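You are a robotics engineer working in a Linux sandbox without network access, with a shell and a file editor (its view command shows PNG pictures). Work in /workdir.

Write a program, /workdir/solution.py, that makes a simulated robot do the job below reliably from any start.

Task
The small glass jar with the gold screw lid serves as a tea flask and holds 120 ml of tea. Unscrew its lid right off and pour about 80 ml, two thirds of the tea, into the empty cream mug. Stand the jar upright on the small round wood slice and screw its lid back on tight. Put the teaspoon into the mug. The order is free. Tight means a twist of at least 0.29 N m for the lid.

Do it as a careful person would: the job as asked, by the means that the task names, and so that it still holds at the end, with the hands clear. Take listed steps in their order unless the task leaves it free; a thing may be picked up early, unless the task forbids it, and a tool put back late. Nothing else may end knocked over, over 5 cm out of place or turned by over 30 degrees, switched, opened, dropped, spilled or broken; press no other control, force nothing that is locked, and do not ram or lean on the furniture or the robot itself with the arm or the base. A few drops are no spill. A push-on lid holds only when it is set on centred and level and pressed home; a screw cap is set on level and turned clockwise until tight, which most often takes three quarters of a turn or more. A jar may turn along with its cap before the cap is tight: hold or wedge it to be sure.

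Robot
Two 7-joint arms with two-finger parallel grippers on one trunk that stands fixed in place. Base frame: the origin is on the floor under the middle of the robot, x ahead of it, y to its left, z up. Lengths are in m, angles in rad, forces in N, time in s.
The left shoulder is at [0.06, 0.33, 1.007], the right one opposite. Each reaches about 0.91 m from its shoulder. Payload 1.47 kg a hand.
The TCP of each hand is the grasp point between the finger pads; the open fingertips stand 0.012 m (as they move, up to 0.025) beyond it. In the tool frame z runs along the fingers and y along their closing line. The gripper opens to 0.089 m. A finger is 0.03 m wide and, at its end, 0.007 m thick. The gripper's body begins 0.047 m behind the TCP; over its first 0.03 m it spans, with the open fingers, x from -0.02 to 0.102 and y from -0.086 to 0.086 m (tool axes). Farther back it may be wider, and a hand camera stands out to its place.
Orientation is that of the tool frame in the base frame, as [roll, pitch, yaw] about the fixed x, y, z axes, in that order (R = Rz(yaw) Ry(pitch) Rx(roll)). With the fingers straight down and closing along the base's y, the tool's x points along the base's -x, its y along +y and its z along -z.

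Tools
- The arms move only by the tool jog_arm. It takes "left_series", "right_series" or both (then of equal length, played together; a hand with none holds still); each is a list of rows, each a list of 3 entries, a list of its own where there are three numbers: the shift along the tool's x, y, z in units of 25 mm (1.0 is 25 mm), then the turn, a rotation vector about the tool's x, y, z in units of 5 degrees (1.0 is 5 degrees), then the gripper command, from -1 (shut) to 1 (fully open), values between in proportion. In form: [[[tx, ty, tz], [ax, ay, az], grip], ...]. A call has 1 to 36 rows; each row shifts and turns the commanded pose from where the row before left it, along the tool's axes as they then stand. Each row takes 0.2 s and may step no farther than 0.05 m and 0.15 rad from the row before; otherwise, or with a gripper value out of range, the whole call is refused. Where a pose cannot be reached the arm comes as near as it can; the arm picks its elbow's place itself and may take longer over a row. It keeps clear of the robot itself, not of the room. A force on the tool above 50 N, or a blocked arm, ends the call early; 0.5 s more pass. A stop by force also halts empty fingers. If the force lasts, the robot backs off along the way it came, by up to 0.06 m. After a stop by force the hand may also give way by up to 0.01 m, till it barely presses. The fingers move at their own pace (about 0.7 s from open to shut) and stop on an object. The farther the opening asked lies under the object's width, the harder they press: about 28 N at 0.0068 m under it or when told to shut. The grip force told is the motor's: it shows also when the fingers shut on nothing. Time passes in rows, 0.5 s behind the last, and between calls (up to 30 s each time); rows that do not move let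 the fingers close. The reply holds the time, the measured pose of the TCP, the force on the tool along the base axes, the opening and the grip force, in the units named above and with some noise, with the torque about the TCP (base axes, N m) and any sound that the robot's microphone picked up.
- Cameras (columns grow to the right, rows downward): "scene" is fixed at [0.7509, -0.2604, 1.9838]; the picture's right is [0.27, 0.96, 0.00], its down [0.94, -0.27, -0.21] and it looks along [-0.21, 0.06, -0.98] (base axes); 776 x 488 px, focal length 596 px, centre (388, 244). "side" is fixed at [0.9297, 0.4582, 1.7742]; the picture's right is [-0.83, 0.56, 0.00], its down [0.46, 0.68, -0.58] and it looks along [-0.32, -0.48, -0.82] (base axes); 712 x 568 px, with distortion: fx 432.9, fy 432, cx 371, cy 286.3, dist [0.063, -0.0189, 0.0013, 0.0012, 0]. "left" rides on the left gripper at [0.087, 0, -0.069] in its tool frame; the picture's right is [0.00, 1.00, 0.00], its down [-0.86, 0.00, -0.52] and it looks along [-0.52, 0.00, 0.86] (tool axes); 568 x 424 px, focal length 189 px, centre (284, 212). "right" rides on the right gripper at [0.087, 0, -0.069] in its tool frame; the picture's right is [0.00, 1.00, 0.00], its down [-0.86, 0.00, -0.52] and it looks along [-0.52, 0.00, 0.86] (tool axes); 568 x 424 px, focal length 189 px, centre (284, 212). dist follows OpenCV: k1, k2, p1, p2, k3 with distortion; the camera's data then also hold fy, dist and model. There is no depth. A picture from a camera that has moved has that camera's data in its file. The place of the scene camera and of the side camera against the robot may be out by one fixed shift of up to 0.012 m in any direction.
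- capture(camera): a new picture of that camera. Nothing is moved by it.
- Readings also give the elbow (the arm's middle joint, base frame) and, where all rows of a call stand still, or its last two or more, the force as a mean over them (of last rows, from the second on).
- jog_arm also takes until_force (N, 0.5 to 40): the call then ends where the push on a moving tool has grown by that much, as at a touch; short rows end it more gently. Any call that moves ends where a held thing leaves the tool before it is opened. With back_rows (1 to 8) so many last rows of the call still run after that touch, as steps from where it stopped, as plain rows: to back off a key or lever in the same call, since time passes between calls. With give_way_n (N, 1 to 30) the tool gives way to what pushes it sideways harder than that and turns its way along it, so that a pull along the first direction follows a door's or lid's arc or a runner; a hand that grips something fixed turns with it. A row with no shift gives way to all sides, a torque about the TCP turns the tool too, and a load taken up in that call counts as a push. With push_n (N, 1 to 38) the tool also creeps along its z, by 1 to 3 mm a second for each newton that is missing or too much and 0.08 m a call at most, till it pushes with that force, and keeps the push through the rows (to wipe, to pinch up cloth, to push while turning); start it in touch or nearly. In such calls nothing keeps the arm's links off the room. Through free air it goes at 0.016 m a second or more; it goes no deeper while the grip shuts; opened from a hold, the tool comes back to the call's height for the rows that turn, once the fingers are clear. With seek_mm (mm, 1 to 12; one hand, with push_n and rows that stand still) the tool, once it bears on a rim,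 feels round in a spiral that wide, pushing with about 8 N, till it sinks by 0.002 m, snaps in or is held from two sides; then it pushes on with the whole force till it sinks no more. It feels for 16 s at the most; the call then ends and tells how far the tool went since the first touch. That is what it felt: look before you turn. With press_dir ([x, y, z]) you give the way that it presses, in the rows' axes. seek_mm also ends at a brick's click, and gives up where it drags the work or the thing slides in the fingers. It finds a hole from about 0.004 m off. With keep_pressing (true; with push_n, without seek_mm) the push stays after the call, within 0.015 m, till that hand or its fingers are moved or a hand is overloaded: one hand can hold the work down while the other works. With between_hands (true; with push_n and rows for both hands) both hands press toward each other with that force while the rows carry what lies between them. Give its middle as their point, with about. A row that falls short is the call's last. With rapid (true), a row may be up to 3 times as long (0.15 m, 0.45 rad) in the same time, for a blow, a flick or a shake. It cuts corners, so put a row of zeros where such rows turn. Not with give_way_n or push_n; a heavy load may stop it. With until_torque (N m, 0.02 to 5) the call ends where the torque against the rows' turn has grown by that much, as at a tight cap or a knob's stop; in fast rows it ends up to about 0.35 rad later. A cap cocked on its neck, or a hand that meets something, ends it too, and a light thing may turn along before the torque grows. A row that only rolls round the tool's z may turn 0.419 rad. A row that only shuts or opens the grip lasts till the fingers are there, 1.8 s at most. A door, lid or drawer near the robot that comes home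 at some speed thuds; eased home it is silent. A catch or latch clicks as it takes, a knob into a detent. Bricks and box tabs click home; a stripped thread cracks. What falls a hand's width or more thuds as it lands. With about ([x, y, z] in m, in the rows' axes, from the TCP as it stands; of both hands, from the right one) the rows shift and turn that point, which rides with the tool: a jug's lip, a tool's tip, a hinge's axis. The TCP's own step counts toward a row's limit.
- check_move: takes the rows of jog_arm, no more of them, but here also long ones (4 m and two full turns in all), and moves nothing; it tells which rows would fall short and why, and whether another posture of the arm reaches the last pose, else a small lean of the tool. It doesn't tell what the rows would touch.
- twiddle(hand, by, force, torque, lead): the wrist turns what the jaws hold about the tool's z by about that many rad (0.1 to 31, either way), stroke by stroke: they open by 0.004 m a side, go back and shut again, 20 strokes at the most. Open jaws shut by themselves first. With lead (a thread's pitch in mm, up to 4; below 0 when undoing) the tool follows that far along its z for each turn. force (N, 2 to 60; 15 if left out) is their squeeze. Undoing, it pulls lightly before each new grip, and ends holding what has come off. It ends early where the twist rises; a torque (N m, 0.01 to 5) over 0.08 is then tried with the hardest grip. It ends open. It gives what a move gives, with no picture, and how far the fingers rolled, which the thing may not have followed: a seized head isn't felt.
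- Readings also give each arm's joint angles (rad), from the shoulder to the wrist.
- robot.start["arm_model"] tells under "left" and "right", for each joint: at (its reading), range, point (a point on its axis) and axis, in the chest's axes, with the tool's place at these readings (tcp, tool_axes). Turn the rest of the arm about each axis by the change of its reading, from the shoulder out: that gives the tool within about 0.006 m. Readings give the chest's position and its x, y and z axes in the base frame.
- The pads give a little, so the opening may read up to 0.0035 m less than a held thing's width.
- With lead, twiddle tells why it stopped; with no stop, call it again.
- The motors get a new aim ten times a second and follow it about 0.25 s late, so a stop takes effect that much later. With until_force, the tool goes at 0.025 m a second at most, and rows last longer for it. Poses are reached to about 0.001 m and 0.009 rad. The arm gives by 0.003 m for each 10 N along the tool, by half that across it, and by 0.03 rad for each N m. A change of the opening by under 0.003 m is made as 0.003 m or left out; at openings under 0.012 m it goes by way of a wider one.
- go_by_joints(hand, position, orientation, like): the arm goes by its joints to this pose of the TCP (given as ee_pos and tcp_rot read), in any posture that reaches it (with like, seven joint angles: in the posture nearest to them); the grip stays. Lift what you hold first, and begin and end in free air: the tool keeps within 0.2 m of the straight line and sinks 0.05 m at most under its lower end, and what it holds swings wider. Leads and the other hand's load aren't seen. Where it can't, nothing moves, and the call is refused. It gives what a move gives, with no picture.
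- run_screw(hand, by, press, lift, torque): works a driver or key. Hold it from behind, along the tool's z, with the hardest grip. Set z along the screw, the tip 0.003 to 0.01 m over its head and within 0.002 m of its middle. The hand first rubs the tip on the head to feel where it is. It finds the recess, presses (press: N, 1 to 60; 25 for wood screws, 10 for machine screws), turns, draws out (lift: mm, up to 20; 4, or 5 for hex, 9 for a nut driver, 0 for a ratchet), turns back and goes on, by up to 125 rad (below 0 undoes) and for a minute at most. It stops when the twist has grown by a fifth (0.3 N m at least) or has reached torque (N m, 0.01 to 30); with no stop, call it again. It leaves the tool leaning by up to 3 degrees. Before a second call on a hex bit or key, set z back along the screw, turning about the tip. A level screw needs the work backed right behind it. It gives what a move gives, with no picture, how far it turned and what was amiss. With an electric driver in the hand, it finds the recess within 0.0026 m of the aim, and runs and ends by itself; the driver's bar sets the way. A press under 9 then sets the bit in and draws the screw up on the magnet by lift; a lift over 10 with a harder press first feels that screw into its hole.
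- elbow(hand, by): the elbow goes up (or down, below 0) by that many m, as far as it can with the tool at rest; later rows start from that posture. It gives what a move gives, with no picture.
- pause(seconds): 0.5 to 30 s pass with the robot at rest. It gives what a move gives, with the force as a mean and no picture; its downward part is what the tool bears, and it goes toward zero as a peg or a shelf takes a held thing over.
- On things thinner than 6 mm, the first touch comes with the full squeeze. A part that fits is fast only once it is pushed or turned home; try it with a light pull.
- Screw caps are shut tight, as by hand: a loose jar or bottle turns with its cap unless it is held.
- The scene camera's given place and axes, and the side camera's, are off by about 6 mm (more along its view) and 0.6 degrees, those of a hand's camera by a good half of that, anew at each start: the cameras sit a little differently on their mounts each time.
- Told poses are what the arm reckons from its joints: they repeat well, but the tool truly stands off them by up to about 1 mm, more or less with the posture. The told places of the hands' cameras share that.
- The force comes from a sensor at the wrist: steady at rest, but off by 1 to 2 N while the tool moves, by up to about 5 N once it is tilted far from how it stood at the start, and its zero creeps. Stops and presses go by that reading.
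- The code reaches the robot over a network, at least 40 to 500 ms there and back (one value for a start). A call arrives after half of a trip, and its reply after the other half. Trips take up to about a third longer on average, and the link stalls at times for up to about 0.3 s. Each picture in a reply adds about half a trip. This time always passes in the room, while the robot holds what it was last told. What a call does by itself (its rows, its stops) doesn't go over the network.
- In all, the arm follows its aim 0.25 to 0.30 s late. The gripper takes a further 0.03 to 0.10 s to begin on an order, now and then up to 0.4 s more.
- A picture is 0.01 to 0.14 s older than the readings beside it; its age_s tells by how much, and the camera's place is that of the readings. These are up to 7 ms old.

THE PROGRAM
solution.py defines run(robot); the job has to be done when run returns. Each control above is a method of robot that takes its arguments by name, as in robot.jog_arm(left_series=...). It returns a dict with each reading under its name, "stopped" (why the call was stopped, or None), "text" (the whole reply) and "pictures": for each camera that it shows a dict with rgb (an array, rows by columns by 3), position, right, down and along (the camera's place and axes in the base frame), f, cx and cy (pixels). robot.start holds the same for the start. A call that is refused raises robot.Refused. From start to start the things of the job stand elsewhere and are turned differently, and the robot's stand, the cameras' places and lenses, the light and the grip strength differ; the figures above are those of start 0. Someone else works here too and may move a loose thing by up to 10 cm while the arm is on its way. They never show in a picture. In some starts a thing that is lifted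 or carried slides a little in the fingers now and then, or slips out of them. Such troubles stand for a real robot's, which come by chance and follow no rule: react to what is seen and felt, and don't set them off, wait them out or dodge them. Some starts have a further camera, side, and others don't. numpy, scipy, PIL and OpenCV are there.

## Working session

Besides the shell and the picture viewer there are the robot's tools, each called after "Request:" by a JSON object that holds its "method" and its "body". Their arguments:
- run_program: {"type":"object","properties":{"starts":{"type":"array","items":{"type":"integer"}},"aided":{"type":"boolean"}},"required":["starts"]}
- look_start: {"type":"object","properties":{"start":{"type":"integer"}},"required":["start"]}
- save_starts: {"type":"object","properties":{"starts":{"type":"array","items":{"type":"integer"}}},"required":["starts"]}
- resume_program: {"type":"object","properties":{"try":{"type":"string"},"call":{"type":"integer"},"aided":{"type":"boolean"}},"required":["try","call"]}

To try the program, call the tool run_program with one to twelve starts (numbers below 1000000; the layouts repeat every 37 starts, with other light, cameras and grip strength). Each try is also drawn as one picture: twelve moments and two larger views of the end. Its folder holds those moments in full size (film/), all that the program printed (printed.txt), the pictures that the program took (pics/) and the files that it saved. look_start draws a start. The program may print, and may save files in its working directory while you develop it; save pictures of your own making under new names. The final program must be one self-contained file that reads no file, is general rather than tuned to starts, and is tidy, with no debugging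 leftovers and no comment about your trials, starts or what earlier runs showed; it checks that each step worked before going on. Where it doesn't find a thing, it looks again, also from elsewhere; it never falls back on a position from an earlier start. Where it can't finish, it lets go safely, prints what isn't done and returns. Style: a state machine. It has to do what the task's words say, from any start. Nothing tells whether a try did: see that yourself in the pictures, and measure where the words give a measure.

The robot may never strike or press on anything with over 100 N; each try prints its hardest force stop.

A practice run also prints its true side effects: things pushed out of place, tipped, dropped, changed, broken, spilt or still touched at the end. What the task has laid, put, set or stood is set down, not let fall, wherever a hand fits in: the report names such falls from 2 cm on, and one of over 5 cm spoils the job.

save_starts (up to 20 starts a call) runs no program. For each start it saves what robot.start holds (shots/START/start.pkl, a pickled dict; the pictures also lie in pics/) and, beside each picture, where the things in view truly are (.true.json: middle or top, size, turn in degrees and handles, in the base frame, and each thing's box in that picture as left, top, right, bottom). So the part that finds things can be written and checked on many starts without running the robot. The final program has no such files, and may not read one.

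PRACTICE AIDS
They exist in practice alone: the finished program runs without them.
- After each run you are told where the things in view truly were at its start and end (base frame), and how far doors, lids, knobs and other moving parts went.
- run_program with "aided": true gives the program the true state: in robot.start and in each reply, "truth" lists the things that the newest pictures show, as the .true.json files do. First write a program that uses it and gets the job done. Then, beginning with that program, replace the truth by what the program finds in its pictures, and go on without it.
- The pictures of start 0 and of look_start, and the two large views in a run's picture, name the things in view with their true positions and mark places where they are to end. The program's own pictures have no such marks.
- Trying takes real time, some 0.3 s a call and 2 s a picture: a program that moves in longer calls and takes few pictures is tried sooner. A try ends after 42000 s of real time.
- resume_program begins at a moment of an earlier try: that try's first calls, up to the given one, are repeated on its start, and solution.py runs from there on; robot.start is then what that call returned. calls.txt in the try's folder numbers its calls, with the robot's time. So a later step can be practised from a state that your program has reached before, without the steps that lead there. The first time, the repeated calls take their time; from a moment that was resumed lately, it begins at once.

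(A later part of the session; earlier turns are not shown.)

```bash
cd /workdir && sed -n 296,540p src/f_job.py
```

```text
        arm.move(grip.moved(UP * 0.02))
        self.close_on(arm, grip, "jar")
        arm.move(grip.moved(UP * LIFT), step=0.015)
        del self.places["jar"]
        return after

    def righting_plan(self, jar):
        """An arm, its grip on the fallen jar, and the tool pose that stands it up or else lays it handier."""
        def is_free(arm, pose):
            return (pose.points(hand_points(FULL_OPENING))[:, 2].min() > DESK + 0.004
                    and self.can_reach_down(arm, pose, FULL_OPENING))

        slants = [tool_axes(0, lean) for lean in (60, 75, 90, 105, 120, 135)] + [tool_axes(180, -40)]
        turns = [turn(UP, roll) @ axes for roll in (0, 13, -13, 26, -26) for axes in slants]
        grips = [Pose(UP * LID_TOP / 2 - 0.008 * axes[:, 2], axes) for axes in turns]
        for upright, arm in itertools.product((True, False), self.arms):
            spot = self.free_spot(0.07, arm)
            headings = arm.heading_to(spot) + np.r_[HEADING_OFFSETS if upright else [120, -120, 90, -90]]
            rests = [Pose(spot, turn(UP, heading)) if upright else lying_jar(spot, heading) for heading in headings]
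            for grip, rest in itertools.product((grip for grip in grips if is_free(arm, jar @ grip)), rests):
                if is_free(arm, rest @ grip):
                    return arm, jar @ grip, rest @ grip
        raise Trouble("the fallen jar can't be reached")

    def right_jar(self):
        """A jar that stands nowhere may have fallen over: take it by its body and stand it up."""
        self.search(["fallen jar"], self.arms)
        arm, grip, self.rest = self.righting_plan(lying_jar(self.places["fallen jar"], self.headings["fallen jar"]))
        arm.travel(self.above(arm, grip), grip)
        grip = grip.moved(self.refresh("fallen jar", arm.look()))
        arm.move(grip.moved(UP * 0.06))
        self.close_on(arm, grip, "fallen jar")
        arm.move(grip.moved(UP * 0.05), self.above(arm, grip), step=0.015)
        self.go_to_lookout(arm)
        return self.put_down

    def hand_over(self):
        """Show the jar to the pour hand's camera at the level of the tea, then pass it into that hand."""
        arm, station = self.pour_arm, self.station()
        shown = station.moved(UP * 0.055)
        self.lid_arm.settle(self.station_grip(shown.place))
        arm.travel(self.body_grip(0.12))
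        arm.move(self.body_grip(0.07), self.body_grip(0.045))
        view, jar = self.see_jar([shown], collar_outline, lid_outline)
        near_collar = np.array([-COLLAR_RADIUS, 0, COLLAR_HEIGHT])
        ray = jar.points(near_collar) - view.place
        foot = view.place + ray * gap(shown.points(near_collar), view.place) / gap(ray, 0) - shown.axes @ near_collar
        self.tea = tea_in_jar(view, foot) or TEA
        aside = shown.inverse().points(jar.points(UP * BODY_GRIP_HEIGHT))[1]
        self.lid_arm.settle(self.station_grip(station.points([0, -aside, shown.place[2] - foot[2]])))
        self.grip_glass()
        return self.unscrew

    def grip_glass(self):
        self.pour_arm.settle(self.body_grip(), step=0.015)
        self.pour_arm.grasp("glass")
        self.jar_in_hand = self.pour_arm.pose.inverse() @ self.station()

    # ------------------------------------------------------------ states: the lid

    def roll_of(self, pose):
        """Degrees by which the lid hand is turned anticlockwise from the middle of its range."""
        return wrapped(heading_of(pose.axes[:, 1]) + 90 - self.lid_arm.heading_to(pose.place))

    def rolled(self, place, roll):
        """Poses that take the lid hand upright to place and round to roll, the way that its wrist can go."""
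        now = self.lid_arm.pose
        stages = zip(np.linspace(now.place, place, 4), np.linspace(self.roll_of(now), roll, 4))
        return [Pose(at, tool_axes(self.lid_arm.heading_to(at) + angle)) for at, angle in stages][1:]

    def is_cramped(self):
        """Whether the jar has slid so near the pour hand's camera that a finger can't pass between them."""
        return gap(self.jar_in_hand.inverse().points(CAMERA_CORNER), 0) < 0.069

    def stroke(self):
        """The first and last roll for screwing on. A short stroke keeps the fingers on either side of that camera."""
        foot = self.station().place
        abreast = self.pour_arm.heading_to(foot) - self.lid_arm.heading_to(foot)
        return (abreast + SHORT_STROKE, abreast - SHORT_STROKE) if self.is_cramped() else (STROKE, -STROKE)

    def release_lid(self, roll):
        """Let go of the lid and turn to a new roll over it."""
        arm = self.lid_arm
        over = self.held_jar().points(UP * LID_TOP) + UP * 0.032
        arm.grip(FULL_OPENING)
        arm.move(arm.pose.raised_to(over[2]))
        arm.move(*self.rolled(over, roll), step_angle=0.14)

    def grip_lid(self, lid):
        """Take the lid as squarely as the arm can. Its pose is that of a jar that it would be tight on."""
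        arm = self.lid_arm
        heading, joints = heading_of((lid.inverse() @ arm.pose).axes[:, 0]), arm.reading("joint angles")
        grips = [lid_grip(UP * 0.002, heading, lean) for lean in (0, 12, -12, 24, -24)]
        self.grip_on_lid = max(grips, key=lambda each: min(arm.solve(lid @ each.moved(UP * 0.02), joints)[1], 0.015))
        grip = lid @ self.grip_on_lid
        arm.move(grip.moved(0.02 * lid.axes[:, 2]), step=0.01)
        self.close_on(arm, grip, "lid")

    @staticmethod
    def close_on(arm, grip, load):
        if arm.settle(grip, step=0.005, until_force=6):
            raise Trouble(f"the fingers met something beside the {load}")
        arm.grasp(load)

    def level_jar(self):
        self.watch_jar()
        self.pour_arm.settle(self.pour_grip(self.station()))

    def pull_at_lid(self):
        """A light pull: a lid that is not on its thread comes off."""
        arm, seat = self.lid_arm, self.lid_arm.pose
        self.lid_off = True
        self.lid_off = not arm.move(seat.moved(UP * 0.03), step=0.003, until_force=7)

    def unscrew(self):
        arm = self.lid_arm
        self.release_lid(-STROKE)
        self.level_jar()
        self.grip_lid(self.held_jar())
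        self.done.discard("close")
        arm.move(*self.rolled(arm.pose.place + UP * 0.003, STROKE), step_angle=0.14)
        seat = self.pour_arm.pose.inverse() @ arm.pose
        self.pull_at_lid()
        if not self.lid_off:
            raise Trouble("the lid is still on its thread")
        self.watch_jar()
        self.grip_on_lid = self.jar_in_hand.inverse() @ seat
        return self.decide

    def park_lid_hand(self):
        arm = self.lid_arm
        place = self.station().place + [0, 0.24 * arm.side, 0.13]
        arm.move(Pose(place, turn(UP, arm.heading_to(place) - arm.heading_to(arm.pose.place)) @ arm.pose.axes))

    def set_lid_on(self):
        arm = self.lid_arm
        self.return_to_station()
        self.level_jar()
        if self.is_cramped():
            roll = self.roll_of(self.held_jar() @ self.grip_on_lid)
            self.grip_on_lid = turned(UP, self.stroke()[0] - roll) @ self.grip_on_lid
        seat = self.held_jar() @ self.grip_on_lid
        arm.move(*self.rolled(seat.place + UP * 0.03, self.roll_of(seat)), seat.moved(UP * 0.03))
        arm.settle(seat.moved(UP * 0.02))
        arm.move(seat.moved(-UP * 0.015), step=0.002, until_force=4)
        if (self.held_jar() @ self.grip_on_lid).way_to(arm.pose)[0][2] > 0.0015:
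            arm.jog(np.zeros((3, 2, 3)), push_n=6, seek_mm=6)
        self.lid_off, self.screwed = False, 0
        return self.tighten

    def screw_down(self):
        """Turn the lid clockwise till it is snug, then on in small steps. Returns the greatest twist that was felt."""
        arm, (first, last), step = self.lid_arm, self.stroke(), 4
        clockwise = np.radians([[0, 0, 0], [0, 0, step]])
        at_rest, twists = arm.reading("wrist_torque")[2], [0]
        if arm.jog([clockwise] * int((first - last) / step), push_n=5, until_torque=SNUG_TWIST):
            for _ in np.arange(last, self.roll_of(arm.pose), step):
                arm.jog([clockwise])
                twists.append(arm.reading("wrist_torque")[2] - at_rest)
                if twists[-1] > FULL_TWIST:
                    break
        self.screwed += first - self.roll_of(arm.pose)
        return max(twists)

    def tighten(self):
        twist = 0
        for _ in range(1 if self.is_cramped() else 3):
            self.release_lid(self.stroke()[0])
            lid = lid_on_jar(self.pour_arm.look(), self.held_jar())
            if lid is None:
                self.lid_off = True
                raise Trouble("the lid is not on the jar")
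            self.grip_lid(lid)
            if not is_seated(lid, self.held_jar()):
                break
            twist = self.screw_down()
            if twist > TIGHT_TWIST:
                break
        self.pull_at_lid()
        if self.lid_off:
            raise Trouble("the lid has not caught its thread")
        if self.is_cramped() or self.screwed < LEAST_THREAD:
            return self.renew_grip
        if twist < TIGHT_TWIST:
            raise Trouble("the lid does not get tight")
        print(f"The lid is on by {self.screwed:.0f} degrees, with a twist of {twist:.2f} N m.")
        self.done.add("close")
        return self.decide

    def renew_grip(self):
        """While the jar hangs on its lid, grip the glass afresh. A lid that stuck with room to turn is redone."""
        after = self.decide if self.is_cramped() else self.unscrew
        self.troubles[self.goal] += 1
        self.lid_arm.load, self.lean = "jar", 0
        self.pour_arm.grip(FULL_OPENING)
        foot = self.station().place
        self.lid_arm.settle(lid_grip(foot + UP * 0.002, heading_of(self.lid_arm.pose.axes[:, 0]), 0))
        self.grip_glass()
        return after

    def fetch_lid(self):
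        """Find a lid that has slipped away: back on the jar, or on the desk."""
        arm = self.lid_arm
        arm.grip(FULL_OPENING)
        self.park_lid_hand()
        self.return_to_station()
        lid = lid_on_jar(self.pour_arm.look(), self.held_jar())
        if lid:
            arm.move(*self.rolled(lid.points(UP * LID_TOP) + UP * 0.04, 0))
            self.grip_lid(lid)
            self.pull_at_lid()
            return self.decide
        aside = at_height(self.pour_arm.shoulder + [0.7, 0, 0], 1.0)
        self.pour_arm.move(self.pour_grip(tipped_jar(aside, 0, CARRYING_TILT)), step=0.02, step_angle=0.07)
        self.search(["lid"], [arm])
        sunk = UP * (LID_TOP - LID_HEIGHT)
        plan = self.lid_grips(arm, self.places["lid"] - sunk)
        if plan is None:
            raise Trouble("the lid is out of reach")
        self.lean, grip = plan[0], plan[1][0]
        arm.travel(self.above(arm, grip), grip)
        grip = grip.moved(self.refresh("lid", arm.look()))
        arm.asked_opening = AROUND_LID
        arm.settle(grip.moved(UP * 0.03))
        arm.move(grip.moved(UP * 0.003), step=0.003, until_force=4)
        arm.grasp("lid")
        arm.move(self.above(arm, grip), step=0.015)
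        self.go_to_lookout(arm)
        self.grip_on_lid = self.station().inverse() @ self.station_grip(self.station().place + UP * 0.005)
        self.park_lid_hand()
        return self.decide

    # ------------------------------------------------------------ states: the tea

    def lift_open_jar(self):
        """Bring the jar to its carrying tilt, clear over the mug."""
        jar = self.held_jar()
        lip = np.maximum(jar.points(LIP), [-1, -1, TRAVEL_HEIGHT])
        carried = tipped_jar(lip, heading_of(jar.axes[:, 1]) - 90, CARRYING_TILT)
        self.pour_arm.move(self.pour_grip(carried), step=0.02, step_angle=0.08)

    def return_to_station(self):
        if gap(self.held_jar().place, self.station().place) > 0.03:
            self.lift_open_jar()
            self.pour_arm.move(self.pour_grip(self.station(CARRYING_TILT)), step=0.02, step_angle=0.07)
```

```bash
cd /workdir && cat dev/wrap.py dev/x5.py dev/x3.py dev/sh.sh; cat /tmp/mode.py; ls runs | tail -12
```

```text
# ======== development wrapper (not part of the final program)
import builtins as _b, time as _t, pickle as _p, sys as _s, traceback as _tb
_T0=_t.time(); _SH=[]; _TR={}
def print(*a):
    with open('log.txt','a') as f: _b.print(*a,file=f)
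def _where():
    f=_s._getframe(); n=[]
    while f:
        if isinstance(f.f_locals.get('self'),Job) and f.f_code.co_name not in('run','<genexpr>'): n.append(f.f_code.co_name)
        f=f.f_back
    return n[-1] if n else '?'
def _r(v,k=3): return np.round(np.asarray(v,float),k).tolist()
class _Rob:
    def __init__(s,r): s.r=r; s.start=r.start; s.Refused=r.Refused; s.n=0; s.truth(r.start)
    def truth(s,rep):
        t=rep.get('truth') or []
        new={x['name']:x for x in (t['things'] if isinstance(t,dict) and 'things' in t else t) if isinstance(x,dict)}
        _TR.update(new); s.new=new
    def __getattr__(s,name):
        def f(**k):
            rep=getattr(s.r,name)(**k); s.n+=1; s.truth(rep)
            h=k.get('hand') or k.get('camera') or ('left' if 'left_series' in k else 'right')
            if h+'_ee_pos' in rep:
                print(s.n,'[%d]'%(_t.time()-_T0),rep['time_s'],_where(),name[:3],h[0],len(k.get(h+'_series',[])),{a:b for a,b in k.items() if a in('until_force','until_torque','push_n','seek_mm')} or '',rep[h+'_ee_pos'],rep[h+'_tcp_rot'],'F',rep[h+'_contact_force'],'T',rep[h+'_wrist_torque'],'w',rep[h+'_grip_width'],rep[h+'_grasp_force'],'q',_r(rep[h+'_joint angles'],2),('STOP '+rep['stopped'][:70]) if rep['stopped'] else '',*[l for l in rep['text'].split('\n') if 'sound' in l.lower() or 'heard' in l.lower()])
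            return rep
        return f
_look=Arm.look
def _look2(self):
    pic={}
    orig=View.__init__
    def init(v,picture,*a): pic.update(picture); orig(v,picture,*a)
    View.__init__=init
    try: v=_look(self)
    finally: View.__init__=orig
    new=self.robot.new
    _SH.append(dict(n=self.robot.n,state=_where(),hand=self.hand,pic={k:x for k,x in pic.items() if k!='rgb'},pose=tuple(self.pose),w=float(self.reading('grip_width')),mount=self.mount.copy(),truth=dict(_TR),new=list(new),readings={k:x for k,x in self.readings.items() if k.startswith(('left_','right_'))},jih=tuple(_JOB.jar_in_hand) if _JOB.jar_in_hand else None))
    _p.dump(_SH,open('shots.pkl','wb'))
    print(self.robot.n,'LOOK',_where(),self.hand,*['%s %s t%s y%s'%(n,new[n]['centre'],new[n].get('tilt'),new[n].get('yaw')) for n in('button jar','lid','teaspoon') if n in new])
    return v
Arm.look=_look2
_sight=sight
def sight(views,name,*a):
    r=_sight(views,name,*a); t=_TR.get({'jar':'button jar','slice':'birch slice','spoon':'teaspoon'}.get(name,name)); e=''
    if t:
        p=np.array(t['centre'])-(0.019*toward(t['yaw']) if name=='mug' else 0); e='err %s'%_r((r.place-p)[:2]*1000,1)+(' %d'%wrapped(r.heading-t['yaw']) if name=='spoon' else '')
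    print('   SIGHT',_where(),name,'fit %.2f'%r.fit,_r(r.place[:2]),e); return r
_fg=fit_jar
def fit_jar(view,guess,*o):
    p,f=_fg(view,guess,*o); d=guess.inverse()@p; t=_TR.get('button jar')
    print('   SIGHT gold',_where(),len(o),'fit %.2f'%f,'d',_r((d.points(UP*0.08)-UP*0.08)*1000,1),_r(np.degrees(d.axes[:2,2]),1),'err %s'%_r((p.points(UP*0.044)-t['centre'])*1000,1) if t else ''); return p,f
_sm=spoon_in_mug
def spoon_in_mug(v,m):
    r=_sm(v,m); print('   SIGHT spoon_in_mug %.2f'%r); return r
def run(robot):
    global _JOB
    try:
        _JOB=Job(_Rob(robot)); _hook(_JOB); _JOB.run()
    except Exception:
        print(_tb.format_exc()); raise
def _hook(job): pass
def _hook(job):
    rng=np.random.default_rng(int(abs(job.robot.start['left_ee_pos'][0])*1e4)+int(abs(job.robot.start['pictures']['scene']['position'][0])*1e4))
    def once(name,f):
        orig=getattr(job,name)
        def w():
            setattr(job,name,orig); return f(orig)
        w.__name__=name; setattr(job,name,w)
    def tip(orig):
        arm=job.carrier
        pts,bare=job.desk_map
        ok=(bare>0.05)&(gap(pts,job.places['mug'])>0.14)&(gap(pts,arm.shoulder)<0.8)&(pts[:,0]>0.68)
        g=lid_grip(np.zeros(3),0,job.lean)
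        for _ in range(3000):
            p=rng.choice(pts[ok]); h=rng.uniform(0,360)
            pose=Pose(p-0.04*toward(h)+UP*0.042,turn(toward(h+90),72)@turn(UP,h+rng.choice([0,180])+rng.uniform(-15,15)))@g
            if pose.points(hand_points(0.089))[:,2].min()>DESK+0.015 and job.can_reach_down(arm,pose,0.089): break
        else: print('NO INJECT'); return orig()
        print('INJECT',p[:2],int(h))
        arm.travel(job.above(arm,pose),pose); arm.move(pose.moved(UP*0.03)); arm.move(pose,step=0.003,until_force=4)
        arm.grip(FULL_OPENING)
        raise Trouble('INJECTED tip')
    def skew(orig):
        orig(); arm=job.lid_arm
        arm.move(arm.pose.moved(-rng.uniform(0.008,0.018)*job.station().axes[:,0]),step=0.002)
        job.pull_at_lid(); job.park_lid_hand()
        raise Trouble('INJECTED skew')
    if MODE==0: once('hand_over',tip)
    if MODE==1: once('stand_jar',tip)
    once('set_lid_on',skew)
_ai=Arm.__init__
def _init(self,robot,hand,readings):
    robot.start=dict(robot.start); robot.start.setdefault('pictures',{})
    if hand not in robot.start['pictures']: robot.start['pictures']=dict(robot.start['pictures'],**robot.r.capture(camera=hand)['pictures'])
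    _ai(self,robot,hand,readings)
Arm.__init__=_init
def _hook(job):
    def go():
        L,R=job.arms; R.asked_opening=0
        lk=R.look
        g=R.pose
        for w in (0.061,0.0645,0.068):
            R.grip(w); lk()
        R.jog(np.zeros((10,2,3))); lk()
        R.grip(0.076); lk()
        R.jog(np.zeros((10,2,3))); lk()
        R.move(g.moved(UP*0.004),step=0.002); lk()
        R.move(g.moved(UP*0.01),step=0.002); lk()
        R.move(g.moved(UP*0.03),step=0.005); lk()
    job.run=go
#!/bin/sh
# sh.sh RUN FROMREGEX N
awk "/$2/{f=1} f" /workdir/runs/$1/log.txt | grep -v 'gold tighten' | sed -E 's/ q \[[^]]*\]//; s/ teaspoon.*//; s/\[[0-9]+\] [0-9.]+ //; s/STOP stopped in (row [0-9]+).*/STOP \1/; s/, /,/g; s/button //; s/ jog//; s/until_//; s/0\./\./g' | cut -c1-170 | head -$3
MODE=1
029_start13
029_start19
029_start4
030_start13
030_start19
030_start25
030_start3
030_start5
031_start13
031_start19
031_start25
031_start3
```

```bash
cd /workdir && dev/sh.sh 031_start25 'INJECTED tip' 70; grep -n 'put_down' runs/031_start25/log.txt | head -3
```

```text
Trouble in stand_jar: INJECTED tip
145 recover r 1  [.56,-.42,1.0003] [3.138,-.615,.0] F [-.3,.1,.3] T [-.01,-.02,.01] w .0888 .2 
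146 recover r 1  [.56,-.42,1.0003] [3.138,-.615,.0] F [-.3,-.3,.5] T [.03,.01,.04] w .0888 .2 
147 recover go_ r 0  [.5599,-.42,1.0003] [3.138,-.615,.0] F [-.3,.0,.4] T [.0,.0,.02] w .0888 .1 
148 recover l 1  [.7627,.3266,.8266] [2.965,.906,-2.974] F [1.3,-.4,.6] T [.02,.18,.1] w .0888 .0 
149 recover l 10  [.7101,.3082,.9408] [2.965,.904,-2.974] F [1.5,-.2,.9] T [-.01,.23,.09] w .0888 .0 
150 recover l 1  [.7103,.3081,.9408] [2.965,.906,-2.976] F [1.6,-.1,.8] T [-.01,.23,.09] w .0888 .1 
151 recover go_ l 0  [.5596,.4196,.9996] [3.138,-.614,.004] F [1.2,-.6,.7] T [.09,.21,.05] w .0888 .0 
152 survey go_ l 0  [.5599,.149,1.0001] [-3.14,-.613,.002] F [1.0,-.5,.6] T [.07,.17,.04] w .0888 .1 
153 LOOK survey left jar [.793,.34,.784] t90 y-69.0 lid [.755,.327,.784] t90 y-7.0
154 survey go_ l 0  [.56,.42,1.0] [-3.138,-.613,-.002] F [1.2,-.6,.4] T [.09,.18,.05] w .0888 .1 
155 LOOK survey left jar [.793,.34,.784] t90 y-69.0 lid [.755,.327,.784] t90 y-7.0
156 survey go_ r 0  [.5602,-.1497,1.0003] [-3.142,-.609,.0] F [-.4,-.3,.3] T [.04,-.03,.04] w .0888 .0 
157 LOOK survey right jar [.793,.34,.784] t90 y-69.0 lid [.755,.327,.784] t90 y-7.0
158 survey go_ r 0  [.5602,-.4198,1.0006] [3.14,-.609,.002] F [.2,-.1,.6] T [.02,.06,.02] w .0888 .1 
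159 LOOK survey right jar [.793,.34,.784] t90 y-69.0 lid [.755,.327,.784] t90 y-7.0
   SIGHT survey mug fit .83 [.695,.043] err [.6,-.9]
   SIGHT survey mug fit .82 [.695,.043] err [.5,-1.0]
   SIGHT survey spoon fit .66 [.723,.398] err [-1.0,.0] 0
   SIGHT survey spoon fit .67 [.723,.398] err [-1.0,.0] 0
160 survey go_ l 0  [.6378,.39,.9603] [3.14,-.525,.106] F [.9,-.1,.3] T [.02,.14,.01] w .0888 .0 
161 LOOK survey left jar [.793,.34,.784] t90 y-69.0 lid [.755,.327,.784] t90 y-7.0
162 survey go_ l 0  [.5601,.4196,1.0001] [-3.14,-.611,.002] F [1.1,-.2,.1] T [.03,.15,.01] w .0888 .0 
   SIGHT survey spoon fit .77 [.725,.398] err [1.0,.0] 0
   SIGHT survey jar fit .12 [.912,.664] err [119.4,324.3]
   SIGHT survey slice fit .92 [.807,.263] err [.7,-1.3]
   SIGHT survey slice fit .93 [.807,.263] err [.7,-1.4]
163 survey go_ l 0  [.7004,.1301,.9994] [-3.14,-.606,-.005] F [1.1,-.3,-.1] T [.05,.13,.02] w .0888 .0 
164 LOOK survey left jar [.793,.34,.784] t90 y-69.0 lid [.755,.327,.784] t90 y-7.0
165 survey go_ l 0  [.7201,.3296,1.0005] [3.138,-.609,.002] F [1.0,-1.1,.1] T [.16,.12,.09] w .0888 .1 
166 LOOK survey left jar [.793,.34,.784] t90 y-69.0 lid [.755,.327,.784] t90 y-7.0
167 survey go_ l 0  [.6599,.5504,1.0009] [3.138,-.613,.002] F [1.2,-.5,.3] T [.08,.17,.04] w .0888 .1 
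168 LOOK survey left jar [.793,.34,.784] t90 y-69.0 lid [.755,.327,.784] t90 y-7.0
169 survey go_ l 0  [.4496,.3594,1.0009] [-3.14,-.613,.002] F [1.1,-.4,.3] T [.06,.16,.03] w .0888 .1 
170 LOOK survey left jar [.793,.34,.784] t90 y-69.0 lid [.755,.327,.784] t90 y-7.0
171 survey go_ r 0  [.7001,-.1309,1.0002] [3.136,-.613,.004] F [-.1,-.2,.3] T [.03,.02,.04] w .0888 .0 
172 LOOK survey right jar [.793,.34,.784] t90 y-69.0 lid [.755,.327,.784] t90 y-7.0
173 survey go_ r 0  [.7201,-.3282,1.0001] [-3.141,-.613,.002] F [-.6,-.7,.3] T [.08,-.05,.07] w .0888 .0 
174 LOOK survey right jar [.793,.34,.784] t90 y-69.0 lid [.755,.327,.784] t90 y-7.0
175 survey go_ r 0  [.6602,-.5485,1.0005] [-3.136,-.609,-.002] F [-.4,-.8,.9] T [.1,.03,.08] w .0888 .1 
176 LOOK survey right jar [.793,.34,.784] t90 y-69.0 lid [.755,.327,.784] t90 y-7.0
177 survey go_ r 0  [.4501,-.3599,.9994] [-3.14,-.609,.004] F [-.3,-.5,.1] T [.06,-.04,.05] w .0888 .1 
178 LOOK survey right jar [.793,.34,.784] t90 y-69.0 lid [.755,.327,.784] t90 y-7.0
   SIGHT survey jar fit .08 [.939,.624] err [146.5,284.4]
179 survey go_ l 0  [.6171,.0798,.9605] [-3.138,-.525,-.422] F [.7,-.2,.1] T [.05,.09,-.01] w .0888 .0 
180 LOOK survey left jar [.793,.34,.784] t90 y-69.0 lid [.755,.327,.784] t90 y-7.0
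181 survey go_ l 0  [.5596,.4224,1.0001] [-3.141,-.613,.0] F [.8,-.3,.6] T [.05,.14,.03] w .0888 .0 
   SIGHT survey mug fit .78 [.695,.043] err [.6,-1.5]
182 right_jar go_ l 0  [.5599,.1501,.9993] [-3.138,-.609,-.003] F [1.1,-.5,.4] T [.08,.18,.04] w .0888 .1 
183 LOOK right_jar left jar [.793,.34,.784] t90 y-69.0 lid [.755,.327,.784] t90 y-7.0
184 right_jar go_ l 0  [.5603,.4207,1.0003] [3.135,-.611,.003] F [1.3,-.5,.5] T [.08,.19,.04] w .0888 .1 
185 LOOK right_jar left jar [.793,.34,.784] t90 y-69.0 lid [.755,.327,.784] t90 y-7.0
186 right_jar go_ r 0  [.5602,-.1509,1.0001] [-3.14,-.611,-.002] F [-.4,-.5,.3] T [.07,-.03,.06] w .0888 .1 
187 LOOK right_jar right jar [.793,.34,.784] t90 y-69.0 lid [.755,.327,.784] t90 y-7.0
188 right_jar go_ r 0  [.5603,-.4195,.9999] [-3.141,-.612,-.001] F [-.3,-.5,.5] T [.06,.0,.06] w .0888 .1 
189 LOOK right_jar right jar [.793,.34,.784] t90 y-69.0 lid [.755,.327,.784] t90 y-7.0
   SIGHT right_jar fallen jar fit .67 [.785,.339] 
190 right_jar go_ l 0  [.7463,.3372,.9395] [3.142,.522,-2.747] F [.6,-.1,-.1] T [.02,.08,.01] w .0888 .0 
191 LOOK right_jar left jar [.793,.34,.784] t90 y-69.0 lid [.755,.327,.784] t90 y-7.0
   SIGHT right_jar fallen jar fit .46 [.78,.337] 
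   SIGHT right_jar fallen jar fit .46 [.78,.337] 
192 right_jar l 4  [.7766,.3363,.8504] [3.142,.522,-2.747] F [.9,-.7,.1] T [.1,.12,.07] w .0888 .1 
193 right_jar l 12 {'force': 6} [.7769,.3346,.7913] [-3.142,.524,-2.747] F [.9,-.4,.4] T [.05,.14,.05] w .0888 .1 
194 right_jar l 1  [.7766,.3353,.7904] [-3.142,.522,-2.756] F [1.2,-.5,.3] T [.07,.17,.07] w .0888 .1 
195 right_jar l 1  [.7759,.3355,.7907] [3.141,.524,-2.758] F [.2,-.6,.5] T [.08,.21,.08] w .0659 28.0 
196 right_jar l 12  [.7415,.3346,.9392] [-3.138,.525,-2.747] F [.8,-.6,-1.6] T [.07,.15,.06] w .0659 27.6 
197 right_jar go_ l 0  [.5596,.4209,1.0] [3.138,-.609,-.004] F [1.4,-.3,-1.1] T [.05,.22,.02] w .0659 27.8 
Trouble in put_down: it found no way there; nothing moved
198 recover r 1  [.5604,-.4197,1.0] [-3.14,-.612,-.003] F [-.2,-.2,.5] T [.03,.03,.03] w .0888 .0 
199 recover r 1  [.5604,-.4197,1.0] [-3.14,-.612,-.003] F [-.4,-.4,.5] T [.04,.0,.04] w .0888 .1 
266:Trouble in put_down: it found no way there; nothing moved
270:Trouble in put_down: it found no way there; nothing moved
274:Trouble in put_down: it found no way there; nothing moved
```

```bash
cd /workdir && dev/sh.sh 031_start13 'INJECTED skew' 90
```

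```text
Trouble in set_lid_on: INJECTED skew
73 set_lid_on l 1  [.6604,-.2001,.9542] [.077,-1.48,2.34] F [-1.4,.2,-1.7] T [-.07,-.01,.03] w .0653 26.5 
74 LOOK set_lid_on left jar [.66,-.199,.971] t9 y154.0 lid [.66,-.44,1.047] t4 y74.0
   SIGHT gold set_lid_on 2 fit .64 d [-7.9,-.4,-1.7] [-9.4,-.2] err [-.9,-.1,1.4]
   SIGHT gold set_lid_on 2 fit .65 d [9.1,-.3,-2.0] [8.4,-.1] err [-.8,-.2,1.5]
   SIGHT gold set_lid_on 2 fit .42 d [-9.9,-1.0,-18.1] [-7.6,-1.0] err [-2.7,1.4,-13.7]
75 set_lid_on l 2  [.6574,-.1984,.9553] [3.063,-1.491,-.639] F [-1.6,.1,-1.4] T [-.04,-.02,.07] w .0653 26.5 
76 set_lid_on l 1  [.6602,-.1993,.956] [3.065,-1.493,-.641] F [-1.5,.1,-1.4] T [-.03,-.02,.06] w .0653 26.2 
77 set_lid_on r 23  [.6613,-.2001,1.0623] [-3.129,-.002,-.026] F [-.5,-.1,-.2] T [.0,-.08,.01] w .0571 26.5 
78 set_lid_on r 1  [.6599,-.1999,1.0516] [-3.131,.0,-.026] F [-.1,-.2,-.2] T [.02,-.02,.02] w .0571 26.7 
79 set_lid_on r 1  [.6614,-.2004,1.0513] [-3.131,.0,-.026] F [.0,.2,-.5] T [-.03,.0,.02] w .0571 27.2 
80 set_lid_on r 18 {'force': 4} [.6614,-.2005,1.0365] [-3.131,-.009,-.026] F [.0,.1,1.0] T [-.05,-.05,.0] w .0571 26.9 STOP row 12
81 set_lid_on r 3 {'push_n': 6,'seek_mm': 6} [.6606,-.1978,1.0343] [-3.128,-.002,-.1] F [-3.3,.8,5.4] T [-.03,-.07,.01] w .0571 26.6 
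82 tighten r 1  [.6606,-.1986,1.032] [-3.131,.0,-.096] F [-2.0,.9,3.1] T [-.11,-.06,-.05] w .0612 1.1 
83 tighten r 1  [.661,-.1997,1.0297] [-3.131,.0,-.096] F [.1,.2,-.3] T [-.04,.01,.03] w .0639 .1 
84 tighten r 1  [.6611,-.1996,1.0297] [-3.131,.0,-.096] F [-.2,.4,-.3] T [-.06,-.03,.02] w .0887 .1 
85 tighten r 1  [.6611,-.1995,1.0497] [-3.131,.0,-.096] F [-.3,.4,-.4] T [-.05,-.05,.0] w .0887 .1 
86 tighten r 3  [.6627,-.201,1.0493] [3.14,.004,-.028] F [.0,.1,-.5] T [-.02,.0,.01] w .0887 .0 
87 LOOK tighten left jar [.662,-.201,.97] t1 y154.0 lid [.655,-.196,1.017] t24 y-75.0
88 tighten r 1  [.6557,-.1971,1.0516] [-3.136,.007,-.026] F [.2,.2,-.2] T [-.03,.04,.0] w .0887 .0 
89 tighten r 5 {'force': 6} [.6551,-.1975,1.0319] [-3.135,.009,-.026] F [-.2,.3,-.3] T [-.06,-.03,.0] w .0887 .0 
90 tighten r 1  [.6547,-.1965,1.0322] [-3.14,-.004,-.034] F [-.1,.1,-.8] T [-.01,-.01,.01] w .0887 .0 
91 tighten r 1  [.655,-.1972,1.0317] [3.14,-.005,-.037] F [.9,-2.3,.2] T [-.05,-.04,.0] w .0592 27.3 
92 tighten r 11 {'force': 7} [.6551,-.1963,1.061] [-3.141,-.004,-.035] F [.0,-.2,-.7] T [.01,.0,.0] w .0592 27.8 
Trouble in tighten: the lid has not caught its thread
93 set_lid_on l 1  [.6585,-.1988,.9559] [3.0,-1.492,-.576] F [-1.6,.2,-1.6] T [-.05,-.04,.05] w .0653 26.1 
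94 LOOK set_lid_on left jar [.661,-.2,.972] t1 y154.0 lid [.656,-.196,1.047] t25 y-73.0
   SIGHT gold set_lid_on 2 fit .55 d [.0,.0,-.2] [.6,-.4] err [-1.4,.6,2.0]
   SIGHT gold set_lid_on 2 fit .40 d [15.5,.2,4.4] [1.0,.4] err [-.3,-.8,9.3]
   SIGHT gold set_lid_on 2 fit .43 d [-3.4,-.6,-16.4] [2.1,-.2] err [-4.7,2.5,-13.3]
95 set_lid_on l 1  [.6595,-.1996,.9554] [3.032,-1.505,-.616] F [-1.6,.0,-1.4] T [-.03,-.02,.08] w .0653 26.1 
96 set_lid_on r 4  [.6597,-.2005,1.0583] [3.141,-.003,-.028] F [.0,.4,-.3] T [-.06,.01,.01] w .0592 27.2 
97 set_lid_on r 1  [.6601,-.2008,1.0494] [-3.131,-.011,-.019] F [.4,-.4,.6] T [.03,.01,-.01] w .0592 27.5 
98 set_lid_on r 1  [.6595,-.1997,1.0485] [-3.133,-.002,-.028] F [.0,.0,1.0] T [.01,.02,.0] w .0592 27.4 
99 set_lid_on r 18 {'force': 4} [.6606,-.2001,1.0459] [-3.133,-.002,-.028] F [.3,.1,.2] T [-.02,-.05,.0] w .0592 27.7 STOP row 5
100 set_lid_on r 3 {'push_n': 6,'seek_mm': 6} [.662,-.197,1.027] [3.133,.005,-.044] F [-.6,.2,1.9] T [-.02,-.05,.02] w .0592 27.7 STOP row 3
101 tighten r 1  [.6615,-.1972,1.0256] [3.133,.007,-.044] F [-.2,.4,-.2] T [-.07,-.02,.0] w .0629 .1 
102 tighten r 1  [.6616,-.1972,1.0257] [3.133,.007,-.044] F [-.3,.1,-.3] T [-.02,-.05,.01] w .0666 .1 
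103 tighten r 1  [.6617,-.1972,1.0257] [3.133,.007,-.044] F [.0,.2,-.2] T [-.04,-.01,.01] w .0887 .1 
104 tighten r 1  [.6612,-.1976,1.0497] [3.133,.007,-.044] F [.0,.1,-.6] T [-.02,-.02,.0] w .0887 .1 
105 tighten r 3  [.6608,-.1994,1.0476] [-3.138,.004,-.026] F [.2,-.1,-.3] T [-.01,.03,.01] w .0887 .0 
106 LOOK tighten left jar [.661,-.2,.966] t1 y154.0 lid [.663,-.197,1.013] t13 y-68.0
107 tighten r 1  [.6634,-.1986,1.0487] [3.14,-.009,-.026] F [-.4,.0,-.4] T [.0,-.08,.01] w .0887 .1 
108 tighten r 5 {'force': 6} [.6636,-.1988,1.0273] [3.14,-.009,-.026] F [.2,.2,-.5] T [-.04,.02,.01] w .0887 .0 
109 tighten r 1  [.6637,-.1987,1.0269] [3.137,-.002,-.026] F [-.1,.0,-.6] T [-.01,-.02,.01] w .0588 27.6 
110 tighten r 20 {'push_n': 5,'torque': .15} [.6638,-.2001,1.025] [-3.135,.0,-1.424] F [-1.4,-1.9,5.4] T [-.07,-.04,.06] w .0588 27.9 
111 tighten r 11 {'force': 7} [.6629,-.1982,1.05] [-3.135,.0,-1.424] F [.1,.1,-.5] T [-.01,.02,.0] w .0588 27.7 
Trouble in tighten: the lid has not caught its thread
112 set_lid_on l 1  [.6587,-.1994,.9556] [2.985,-1.503,-.567] F [-1.8,-.1,-1.4] T [-.03,-.02,.11] w .0653 26.2 
113 LOOK set_lid_on left jar [.66,-.2,.972] t1 y154.0 lid [.663,-.197,1.036] t9 y-148.0
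   SIGHT gold set_lid_on 2 fit .51 d [-.5,-.0,-.6] [-.3,.4] err [-.8,.1,1.1]
   SIGHT gold set_lid_on 2 fit .39 d [-1.5,.3,-8.8] [4.2,.9] err [-5.7,4.5,-8.4]
   SIGHT gold set_lid_on 2 fit .42 d [-3.7,-.5,-16.8] [.4,.1] err [-3.3,2.0,-14.3]
114 set_lid_on l 1  [.6601,-.1992,.957] [2.981,-1.504,-.564] F [-1.8,.1,-1.7] T [-.07,-.06,.08] w .0653 26.7 
115 set_lid_on l 1  [.6589,-.1995,.9557] [3.051,-1.496,-.633] F [-1.7,.1,-1.7] T [-.06,-.05,.09] w .0653 26.6 
116 set_lid_on r 13  [.6597,-.2007,1.0592] [-3.136,.003,-.023] F [-.4,.1,-.4] T [-.02,-.05,.0] w .0588 27.5 
117 set_lid_on r 1  [.6589,-.2006,1.0471] [3.135,.009,-.023] F [-.2,-.1,-.3] T [.0,-.03,.0] w .0588 27.9 
118 set_lid_on r 1  [.6603,-.2001,1.0482] [-3.136,.003,-.031] F [.1,.3,-.5] T [-.05,.01,.0] w .0588 28.3 
119 set_lid_on r 18 {'force': 4} [.6602,-.1999,1.0386] [-3.133,-.003,-.031] F [.2,.2,.6] T [.01,.02,-.01] w .0588 28.1 STOP row 9
120 set_lid_on r 3 {'push_n': 6,'seek_mm': 6} [.664,-.1993,1.0284] [-3.117,.007,-.038] F [-3.6,-.4,6.2] T [.15,.16,-.01] w .0588 27.5 
121 tighten r 1  [.6643,-.1998,1.0241] [-3.119,.007,-.038] F [-.1,-.3,-.4] T [.03,.0,.01] w .0626 .1 
122 tighten r 1  [.6646,-.1998,1.0253] [-3.119,.007,-.038] F [-.1,.2,-.4] T [-.04,-.01,.0] w .0656 .2 
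123 tighten r 1  [.6647,-.1998,1.0252] [-3.119,.007,-.038] F [.1,.2,-.5] T [-.05,.02,-.01] w .0884 .1 
124 tighten r 1  [.6646,-.1998,1.0485] [-3.117,.007,-.038] F [.0,.2,-.1] T [-.04,-.02,.0] w .0884 .0 
125 tighten r 3  [.6613,-.1994,1.0489] [3.138,-.007,-.03] F [.2,.2,-.1] T [-.05,.02,.0] w .0884 .2 
126 LOOK tighten left jar [.66,-.2,.97] t1 y154.0 lid [.632,-.197,1.003] t64 y-68.0
Trouble in tighten: the lid is not on the jar
127 take_back l 1  [.6598,-.1989,.9567] [3.023,-1.493,-.607] F [-1.5,.0,-1.8] T [-.06,-.05,.06] w .0653 26.5 
128 take_back r 1  [.6615,-.1995,1.0487] [3.138,-.005,-.031] F [.2,.1,-.4] T [-.03,.01,.0] w .0884 .0 
129 take_back r 1  [.6616,-.1995,1.0531] [3.138,-.007,-.031] F [-.2,.4,-.6] T [-.07,-.03,.0] w .0884 .0 
130 take_back r 3  [.6604,-.1997,1.0534] [-3.14,.007,.213] F [-.3,.0,-.9] T [-.02,-.05,.01] w .0884 .0 
131 LOOK take_back left jar [.661,-.2,.973] t1 y154.0 lid [.633,-.196,1.006] t64 y-68.0
   SIGHT gold take_back 2 fit .28 d [1.2,.8,-1.8] [-1.9,-3.8] err [3.3,1.1,-.5]
   SIGHT gold take_back 2 fit .22 d [-5.8,-5.8,12.0] [-6.5,-2.8] err [-11.3,4.4,11.8]
   SIGHT gold take_back 2 fit .25 d [15.4,-4.5,8.2] [5.9,1.1] err [1.1,-16.3,4.4]
132 take_back l 1  [.6544,-.2003,.958] [2.518,-1.452,-.099] F [-1.0,.4,-1.9] T [-.08,-.06,-.02] w .0653 25.7 
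133 take_back l 1  [.6546,-.202,.959] [2.545,-1.442,-.126] F [-1.6,.1,-1.9] T [-.08,-.08,.06] w .0653 25.9 
134 take_back r 6  [.6579,-.2044,1.0562] [-3.141,-.347,.953] F [-.7,-.3,-.5] T [.0,-.14,-.03] w .0884 .2 
135 take_back r 5 {'force': 6} [.658,-.2047,1.0311] [3.14,-.349,.953] F [-.6,.0,-.1] T [.0,-.09,-.02] w .0884 .1 
136 take_back r 1  [.6542,-.1985,1.0377] [-3.129,-.356,.96] F [-9.1,5.2,9.5] T [.33,.35,.07] w .0313 28.1 
Trouble in take_back: the right hand has missed the jar
137 take_back l 1  [.6561,-.1992,.9529] [2.564,-1.426,-.141] F [11.9,-7.6,-17.3] T [.17,.54,-.02] w .0653 26.1 
138 take_back r 1  [.6581,-.205,1.0308] [3.141,-.353,.953] F [-.3,-.4,-.5] T [.06,-.06,.01] w .0887 .1 
139 take_back r 1  [.6576,-.2048,1.0475] [3.141,-.353,.953] F [-.4,.0,-.4] T [.01,-.07,-.01] w .0887 .0 
140 take_back r 8  [.6625,-.199,1.0469] [3.141,.003,.209] F [.2,.0,-.5] T [.0,.01,.0] w .0887 .0 
141 LOOK take_back left jar [.654,-.2,.985] t4 y154.0 lid [.63,-.19,1.02] t58 y-72.0
   SIGHT gold take_back 2 fit .20 d [1.7,.5,-.9] [-.6,-.6] err [4.5,.4,-1.5]
   SIGHT gold take_back 2 fit .24 d [-1.1,-8.0,5.5] [-16.5,1.9] err [-8.9,-1.2,6.4]
   SIGHT gold take_back 2 fit .14 d [-2.8,4.3,-6.5] [-5.1,6.2] err [5.2,-.9,-8.4]
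Trouble in take_back: the jar is not to be seen between the hands
```

```bash
cd /workdir && cat src/d_jar.py && cat dev/data.py
```

```text
# ---------------------------------------------------------------- the jar and its tea

def jar_cells(step=0.0015):
    """Points that fill the jar's inside evenly, and the ml that each stands for."""
    across = np.arange(-0.033, 0.0331, step)
    cells = grid(across, across, np.arange(0, MOUTH_HEIGHT, step)).reshape(-1, 3)
    cells += np.random.default_rng(0).uniform(-step / 2, step / 2, cells.shape)
    wall = np.interp(cells[:, 2], [0.058, 0.071], [JAR_INNER_RADIUS, NECK_INNER_RADIUS])
    return cells[(gap(cells, 0) < wall) & (cells[:, 2] > JAR_FLOOR)], 1e6 * step ** 3


CELLS, CELL_ML = jar_cells()
OUTLINE_FIT = 0.25
LIP, LID_MIDDLE = np.array([MOUTH_RADIUS, 0, MOUTH_HEIGHT]), UP * (LID_TOP - LID_HEIGHT / 2)
JAR_HULL = np.vstack([radius * toward(np.arange(0, 360, 20)) + UP * height
                      for radius, height in ((0.037, -0.003), (0.036, 0.06), (0.029, LID_TOP))])


def tilt_that_keeps(volume):
    """Tilt in degrees at which the jar holds just this many ml."""
    tilts = np.arange(100, 20, -2)
    below_lip = CELLS - [NECK_INNER_RADIUS, 0, MOUTH_HEIGHT]
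    kept = [CELL_ML * np.sum(below_lip @ turn([0, 1, 0], tilt)[2] < 0) for tilt in tilts]
    return np.interp(volume, kept, tilts)


def line_on_wall(view, wall, low, high):
    """Height between low and high at which a stretch of wall (points at its foot) turns lighter, and by how much."""
    heights = np.arange(low, high, 0.00025)
    light = np.exp(view.sample(wall + UP * heights[:, None, None])[..., 0]).mean(1)
    index = np.argmax(light[12:] - light[:-12] + light[9:-3] - light[3:-9])
    return heights[index + 6], np.log(light[index + 12] / light[index])


def tea_in_jar(view, foot):
    """ml in the upright jar, from a level view of its near wall; None if no tea line shows."""
    wall = foot + JAR_INNER_RADIUS * toward(heading_of(view.place - foot) + np.arange(-40, 41, 4))
    level, contrast = line_on_wall(view, wall, 0.028, 0.056)
    return 1e6 * np.pi * JAR_INNER_RADIUS ** 2 * (level - JAR_FLOOR) if contrast > 0.25 else None


def tea_in_mug(view, foot):
    """ml in the mug, from how far under the rim the tea meets its far wall; None if no tea line shows."""
    wall = foot + MUG_INNER_RADIUS * toward(heading_of(foot - view.place) + np.arange(-30, 31, 2))
    level, contrast = line_on_wall(view, wall, 0.002, 0.05)
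    level += MUG_HEIGHT - line_on_wall(view, wall, MUG_HEIGHT - 0.008, MUG_HEIGHT + 0.005)[0]
    return 1e6 * np.pi * MUG_INNER_RADIUS ** 2 * (level - MUG_FLOOR) if contrast > 0.15 else None


def tipped_jar(lip, heading, tilt):
    """Pose of the jar (foot; z along it, x toward its lip) when tipped toward heading with its lip at a point."""
    axes = turn(UP, heading) @ turn([0, 1, 0], tilt)
    return Pose(lip - axes @ LIP, axes)


def lying_jar(place, heading):
    """Pose of the jar on its side, with its middle over a place on the desk and its lid toward heading."""
    return Pose(place + UP * JAR_RADIUS - LID_TOP / 2 * toward(heading), turn(UP, heading) @ turn([0, 1, 0], 90))


def lid_grip(foot, heading, lean):
    """Tool pose that has the pads on the lid of an upright jar, just clear of the glass."""
    sine, cosine = np.sin(np.radians(lean)), np.cos(np.radians(lean))
    place = foot + UP * (0.075 + 0.022 * cosine + FINGER_HALF_WIDTH * abs(sine)) - 0.012 * sine * toward(heading)
    return Pose(place, tool_axes(heading, lean))


def ring_outline(eye, radius, height, half, arc):
    """Points on the outline of a ring round the jar as seen from eye, and the way out at each (jar axes)."""
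    radial = toward(heading_of(eye) + np.arange(-arc, arc + 1, 5))
    core = radius * radial + UP * height
    across = np.cross(core - eye, np.cross(UP, radial))
    outward = np.vstack([across, -across]) / np.tile(np.linalg.norm(across, axis=1), 2)[:, None]
    return np.vstack([core, core]) + half * outward, outward


def collar_outline(eye):
    return ring_outline(eye, COLLAR_RADIUS - COLLAR_HALF, COLLAR_HEIGHT, COLLAR_HALF, 90)


def mouth_outline(eye):
    return ring_outline(eye, MOUTH_RADIUS - MOUTH_HALF, MOUTH_HEIGHT - MOUTH_HALF, MOUTH_HALF, 175)


def lid_outline(eye):
    """In the axes of a jar that the lid would be tight on."""
    radial = toward(np.arange(0, 360, 6))
    flanks = toward(heading_of(eye) + np.degrees(np.arccos(min(LID_RADIUS / gap(eye, 0), 1))) * np.repeat([-1, 1], 6))
    points = [LID_RADIUS * flanks + np.outer(LID_TOP - np.tile(np.linspace(0.1, 0.9, 6), 2) * LID_HEIGHT, UP)]
    outward = [flanks]
    for face, height in ((UP, LID_TOP), (-UP, LID_TOP - LID_HEIGHT)):
        rim = LID_RADIUS * radial + UP * height
        to_side, to_face = ((eye - rim) * radial).sum(1), (eye - rim) @ face
        normal = np.abs(to_face)[:, None] * radial + np.outer(np.abs(to_side), face)
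        points.append(rim[to_side * to_face < 0])
        outward.append((normal / np.hypot(to_side, to_face)[:, None])[to_side * to_face < 0])
    return np.vstack(points), np.vstack(outward)


def fit_jar(view, guess, *outlines):
    """The pose near guess at which the outlines lie on edges in the view, and the share of them that does.

    Collar and lid show as gold, the glass mouth as a thin dark ring.
    """
    gold = 1 - ramp(view.image[..., 2] - np.maximum(view.image[..., 1] - 0.25, 0), 0.5, 0.02) ** 2
    image = np.dstack([gold, ramp(narrow_peaks(-view.image[..., 0], 0.05 * view.focal), 0.03, 0.4)])
    pivot, lever, stiffness = UP * COLLAR_HEIGHT, 0.03, 0.02

    def model(change):
        """The pose for a change (shift, lever times turn), its outline, and the contrast across that outline."""
        def contrast(shifts, depth):
            inner, outer = (view.sample(pose.points(points + shifts + way * outward), image) for way in (-depth, depth))
            return np.choose(layers, np.moveaxis(inner - outer, -1, 0))

        rotation = Rotation.from_rotvec(np.r_[change[3:] / lever, 0]).as_matrix()
        pose = guess @ Pose(pivot + change[:3] - rotation @ pivot, rotation)
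        parts = [outline(pose.inverse().points(view.place)) for outline in outlines]
        layers = np.repeat([outline is mouth_outline for outline in outlines], [len(part[0]) for part in parts])
        points, outward = map(np.vstack, zip(*parts))
        return pose, points, outward, contrast

    def fit_from(pitch):
        change = np.array([0, 0, 0, 0, lever * np.radians(pitch)])
        contrast = model(change)[-1]
        change[:3] = maximise(lambda shifts, _: contrast(shifts[:, None], 0.0012).sum(1),
                              [0] * 3, [0.016] * 3, 17, 1)[0]
        for reach in (0.004, 0.003, 0.003, 0.002, 0.002, 0.001, 0.001, 0.001):
            pose, points, outward, contrast = model(change)
            offsets = np.linspace(-reach, reach, 21)
            profiles = contrast(offsets[:, None, None] * outward, 0.0005)
            miss = offsets[profiles.argmax(0)]
            weight = ramp(profiles.max(0), 0.08, 0.25) / (1 + (2.5 * miss / reach) ** 4)
            slopes = np.hstack([outward, np.cross(points - pivot, outward)[:, :2] / lever])
            change += np.linalg.solve(slopes.T * weight @ slopes + stiffness * np.eye(5),
                                      slopes.T * weight @ miss - stiffness * change)
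        return pose, weight.mean()

    return max(map(fit_from, (0, -6, 6)), key=lambda result: result[1])


def is_seated(lid, jar):
    return np.linalg.norm(lid.place - jar.place) < 0.007


def lid_on_jar(view, jar):
    """How the lid lies on the jar, seated or cocked, as the pose of a jar that it would be tight on; or None."""
    neck = view.sample(jar.points(grid([-0.02], np.linspace(-0.025, 0.025, 11), np.linspace(0.082, 0.1, 10))[0]))
    if tinted_like(neck, ROUND_TOPS["lid"]).mean() < 0.12:
        return None
    lid, fit = fit_jar(view, jar, lid_outline)
    fits = [(jar.moved(lid.points(LID_MIDDLE) - jar.points(LID_MIDDLE)), fit + 0.15)]
    for heading in range(0, 360, 45):
        axes, middle = turn(toward(heading + 90), 20), LID_MIDDLE + 0.007 * (toward(heading) + UP)
        fits.append(fit_jar(view, jar @ Pose(middle - axes @ LID_MIDDLE, axes), lid_outline))
    lid = max(fits, key=lambda result: result[1])[0]
    return lid if np.linalg.norm(lid.points(LID_MIDDLE) - jar.points(LID_MIDDLE)) < 0.018 else None


import pickle,glob,numpy as np,sys,cv2
sys.path.insert(0,'/workdir/dev')
from vis import row,col,save
np.set_printoptions(precision=3,suppress=True,linewidth=200)
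for f in sorted(glob.glob('/workdir/src/*.py')): exec(compile(open(f).read(),f,'exec'))
def true_place(T,n):
    t=T[{'jar':'button jar','slice':'birch slice','mug':'mug','spoon':'teaspoon','dish':'bead dish'}[n]]; p=np.array(t['centre'])
    if n=='mug': p=p-0.019*toward(t['yaw'])
    return at_height(p,DESK)
def load9(s):
    sh=pickle.load(open(f'/workdir/runs/009_start{s}/shots.pkl','rb'))[:8]
    err={h:M0+mount_error([View(c,Pose(*pose),0.089,M0) for tag,k,c,pose,T in sh[:2] if k==h]) for h in HANDS}
    return [(tag,View(c,Pose(*pose),0.089 if i<7 else 0.022,err[h]),T,c) for i,(tag,h,c,pose,T) in enumerate(sh)]
S9=(0,3,8,10,11,12,16,22,26,31)
M0=np.array([0.0866,0,-0.07])
import time,copy
def blank(vs,p,r):
    o=[]
    for v in vs:
        w=copy.copy(v); w.clear=v.clear.copy(); cv2.fillConvexPoly(w.clear,cv2.convexHull(v.pixels(p+r*toward(np.arange(0,360,20))).astype(np.int32)),0); o.append(w)
    return o
from PIL import Image
def shots(run):
    d=glob.glob(f'/workdir/runs/{run}')[0]; sh=pickle.load(open(d+'/shots.pkl','rb'))
    fs=sorted([f for f in glob.glob(d+'/pics/*.png') if not f.split('/')[-1].startswith('000') and f.endswith(('left.png','right.png'))],key=lambda f:int(f.split('/')[-1].split('_')[0]))
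    for s,f in zip(sh,fs): s['file']=f; s['run']=d.split('/')[-1]
    return sh
def rgb(s): return np.array(Image.open(s['file']).convert('RGB'))
def view(s): return View(dict(s['pic'],rgb=rgb(s)),Pose(*s['pose']),s['w'],s['mount'])
def lab(im,t):
    im=np.ascontiguousarray(im); cv2.putText(im,t,(3,12),0,0.42,(0,255,0)); return im
def sheet(ims,n): save(col([row(ims[i:i+n]) for i in range(0,len(ims),n)]))
```

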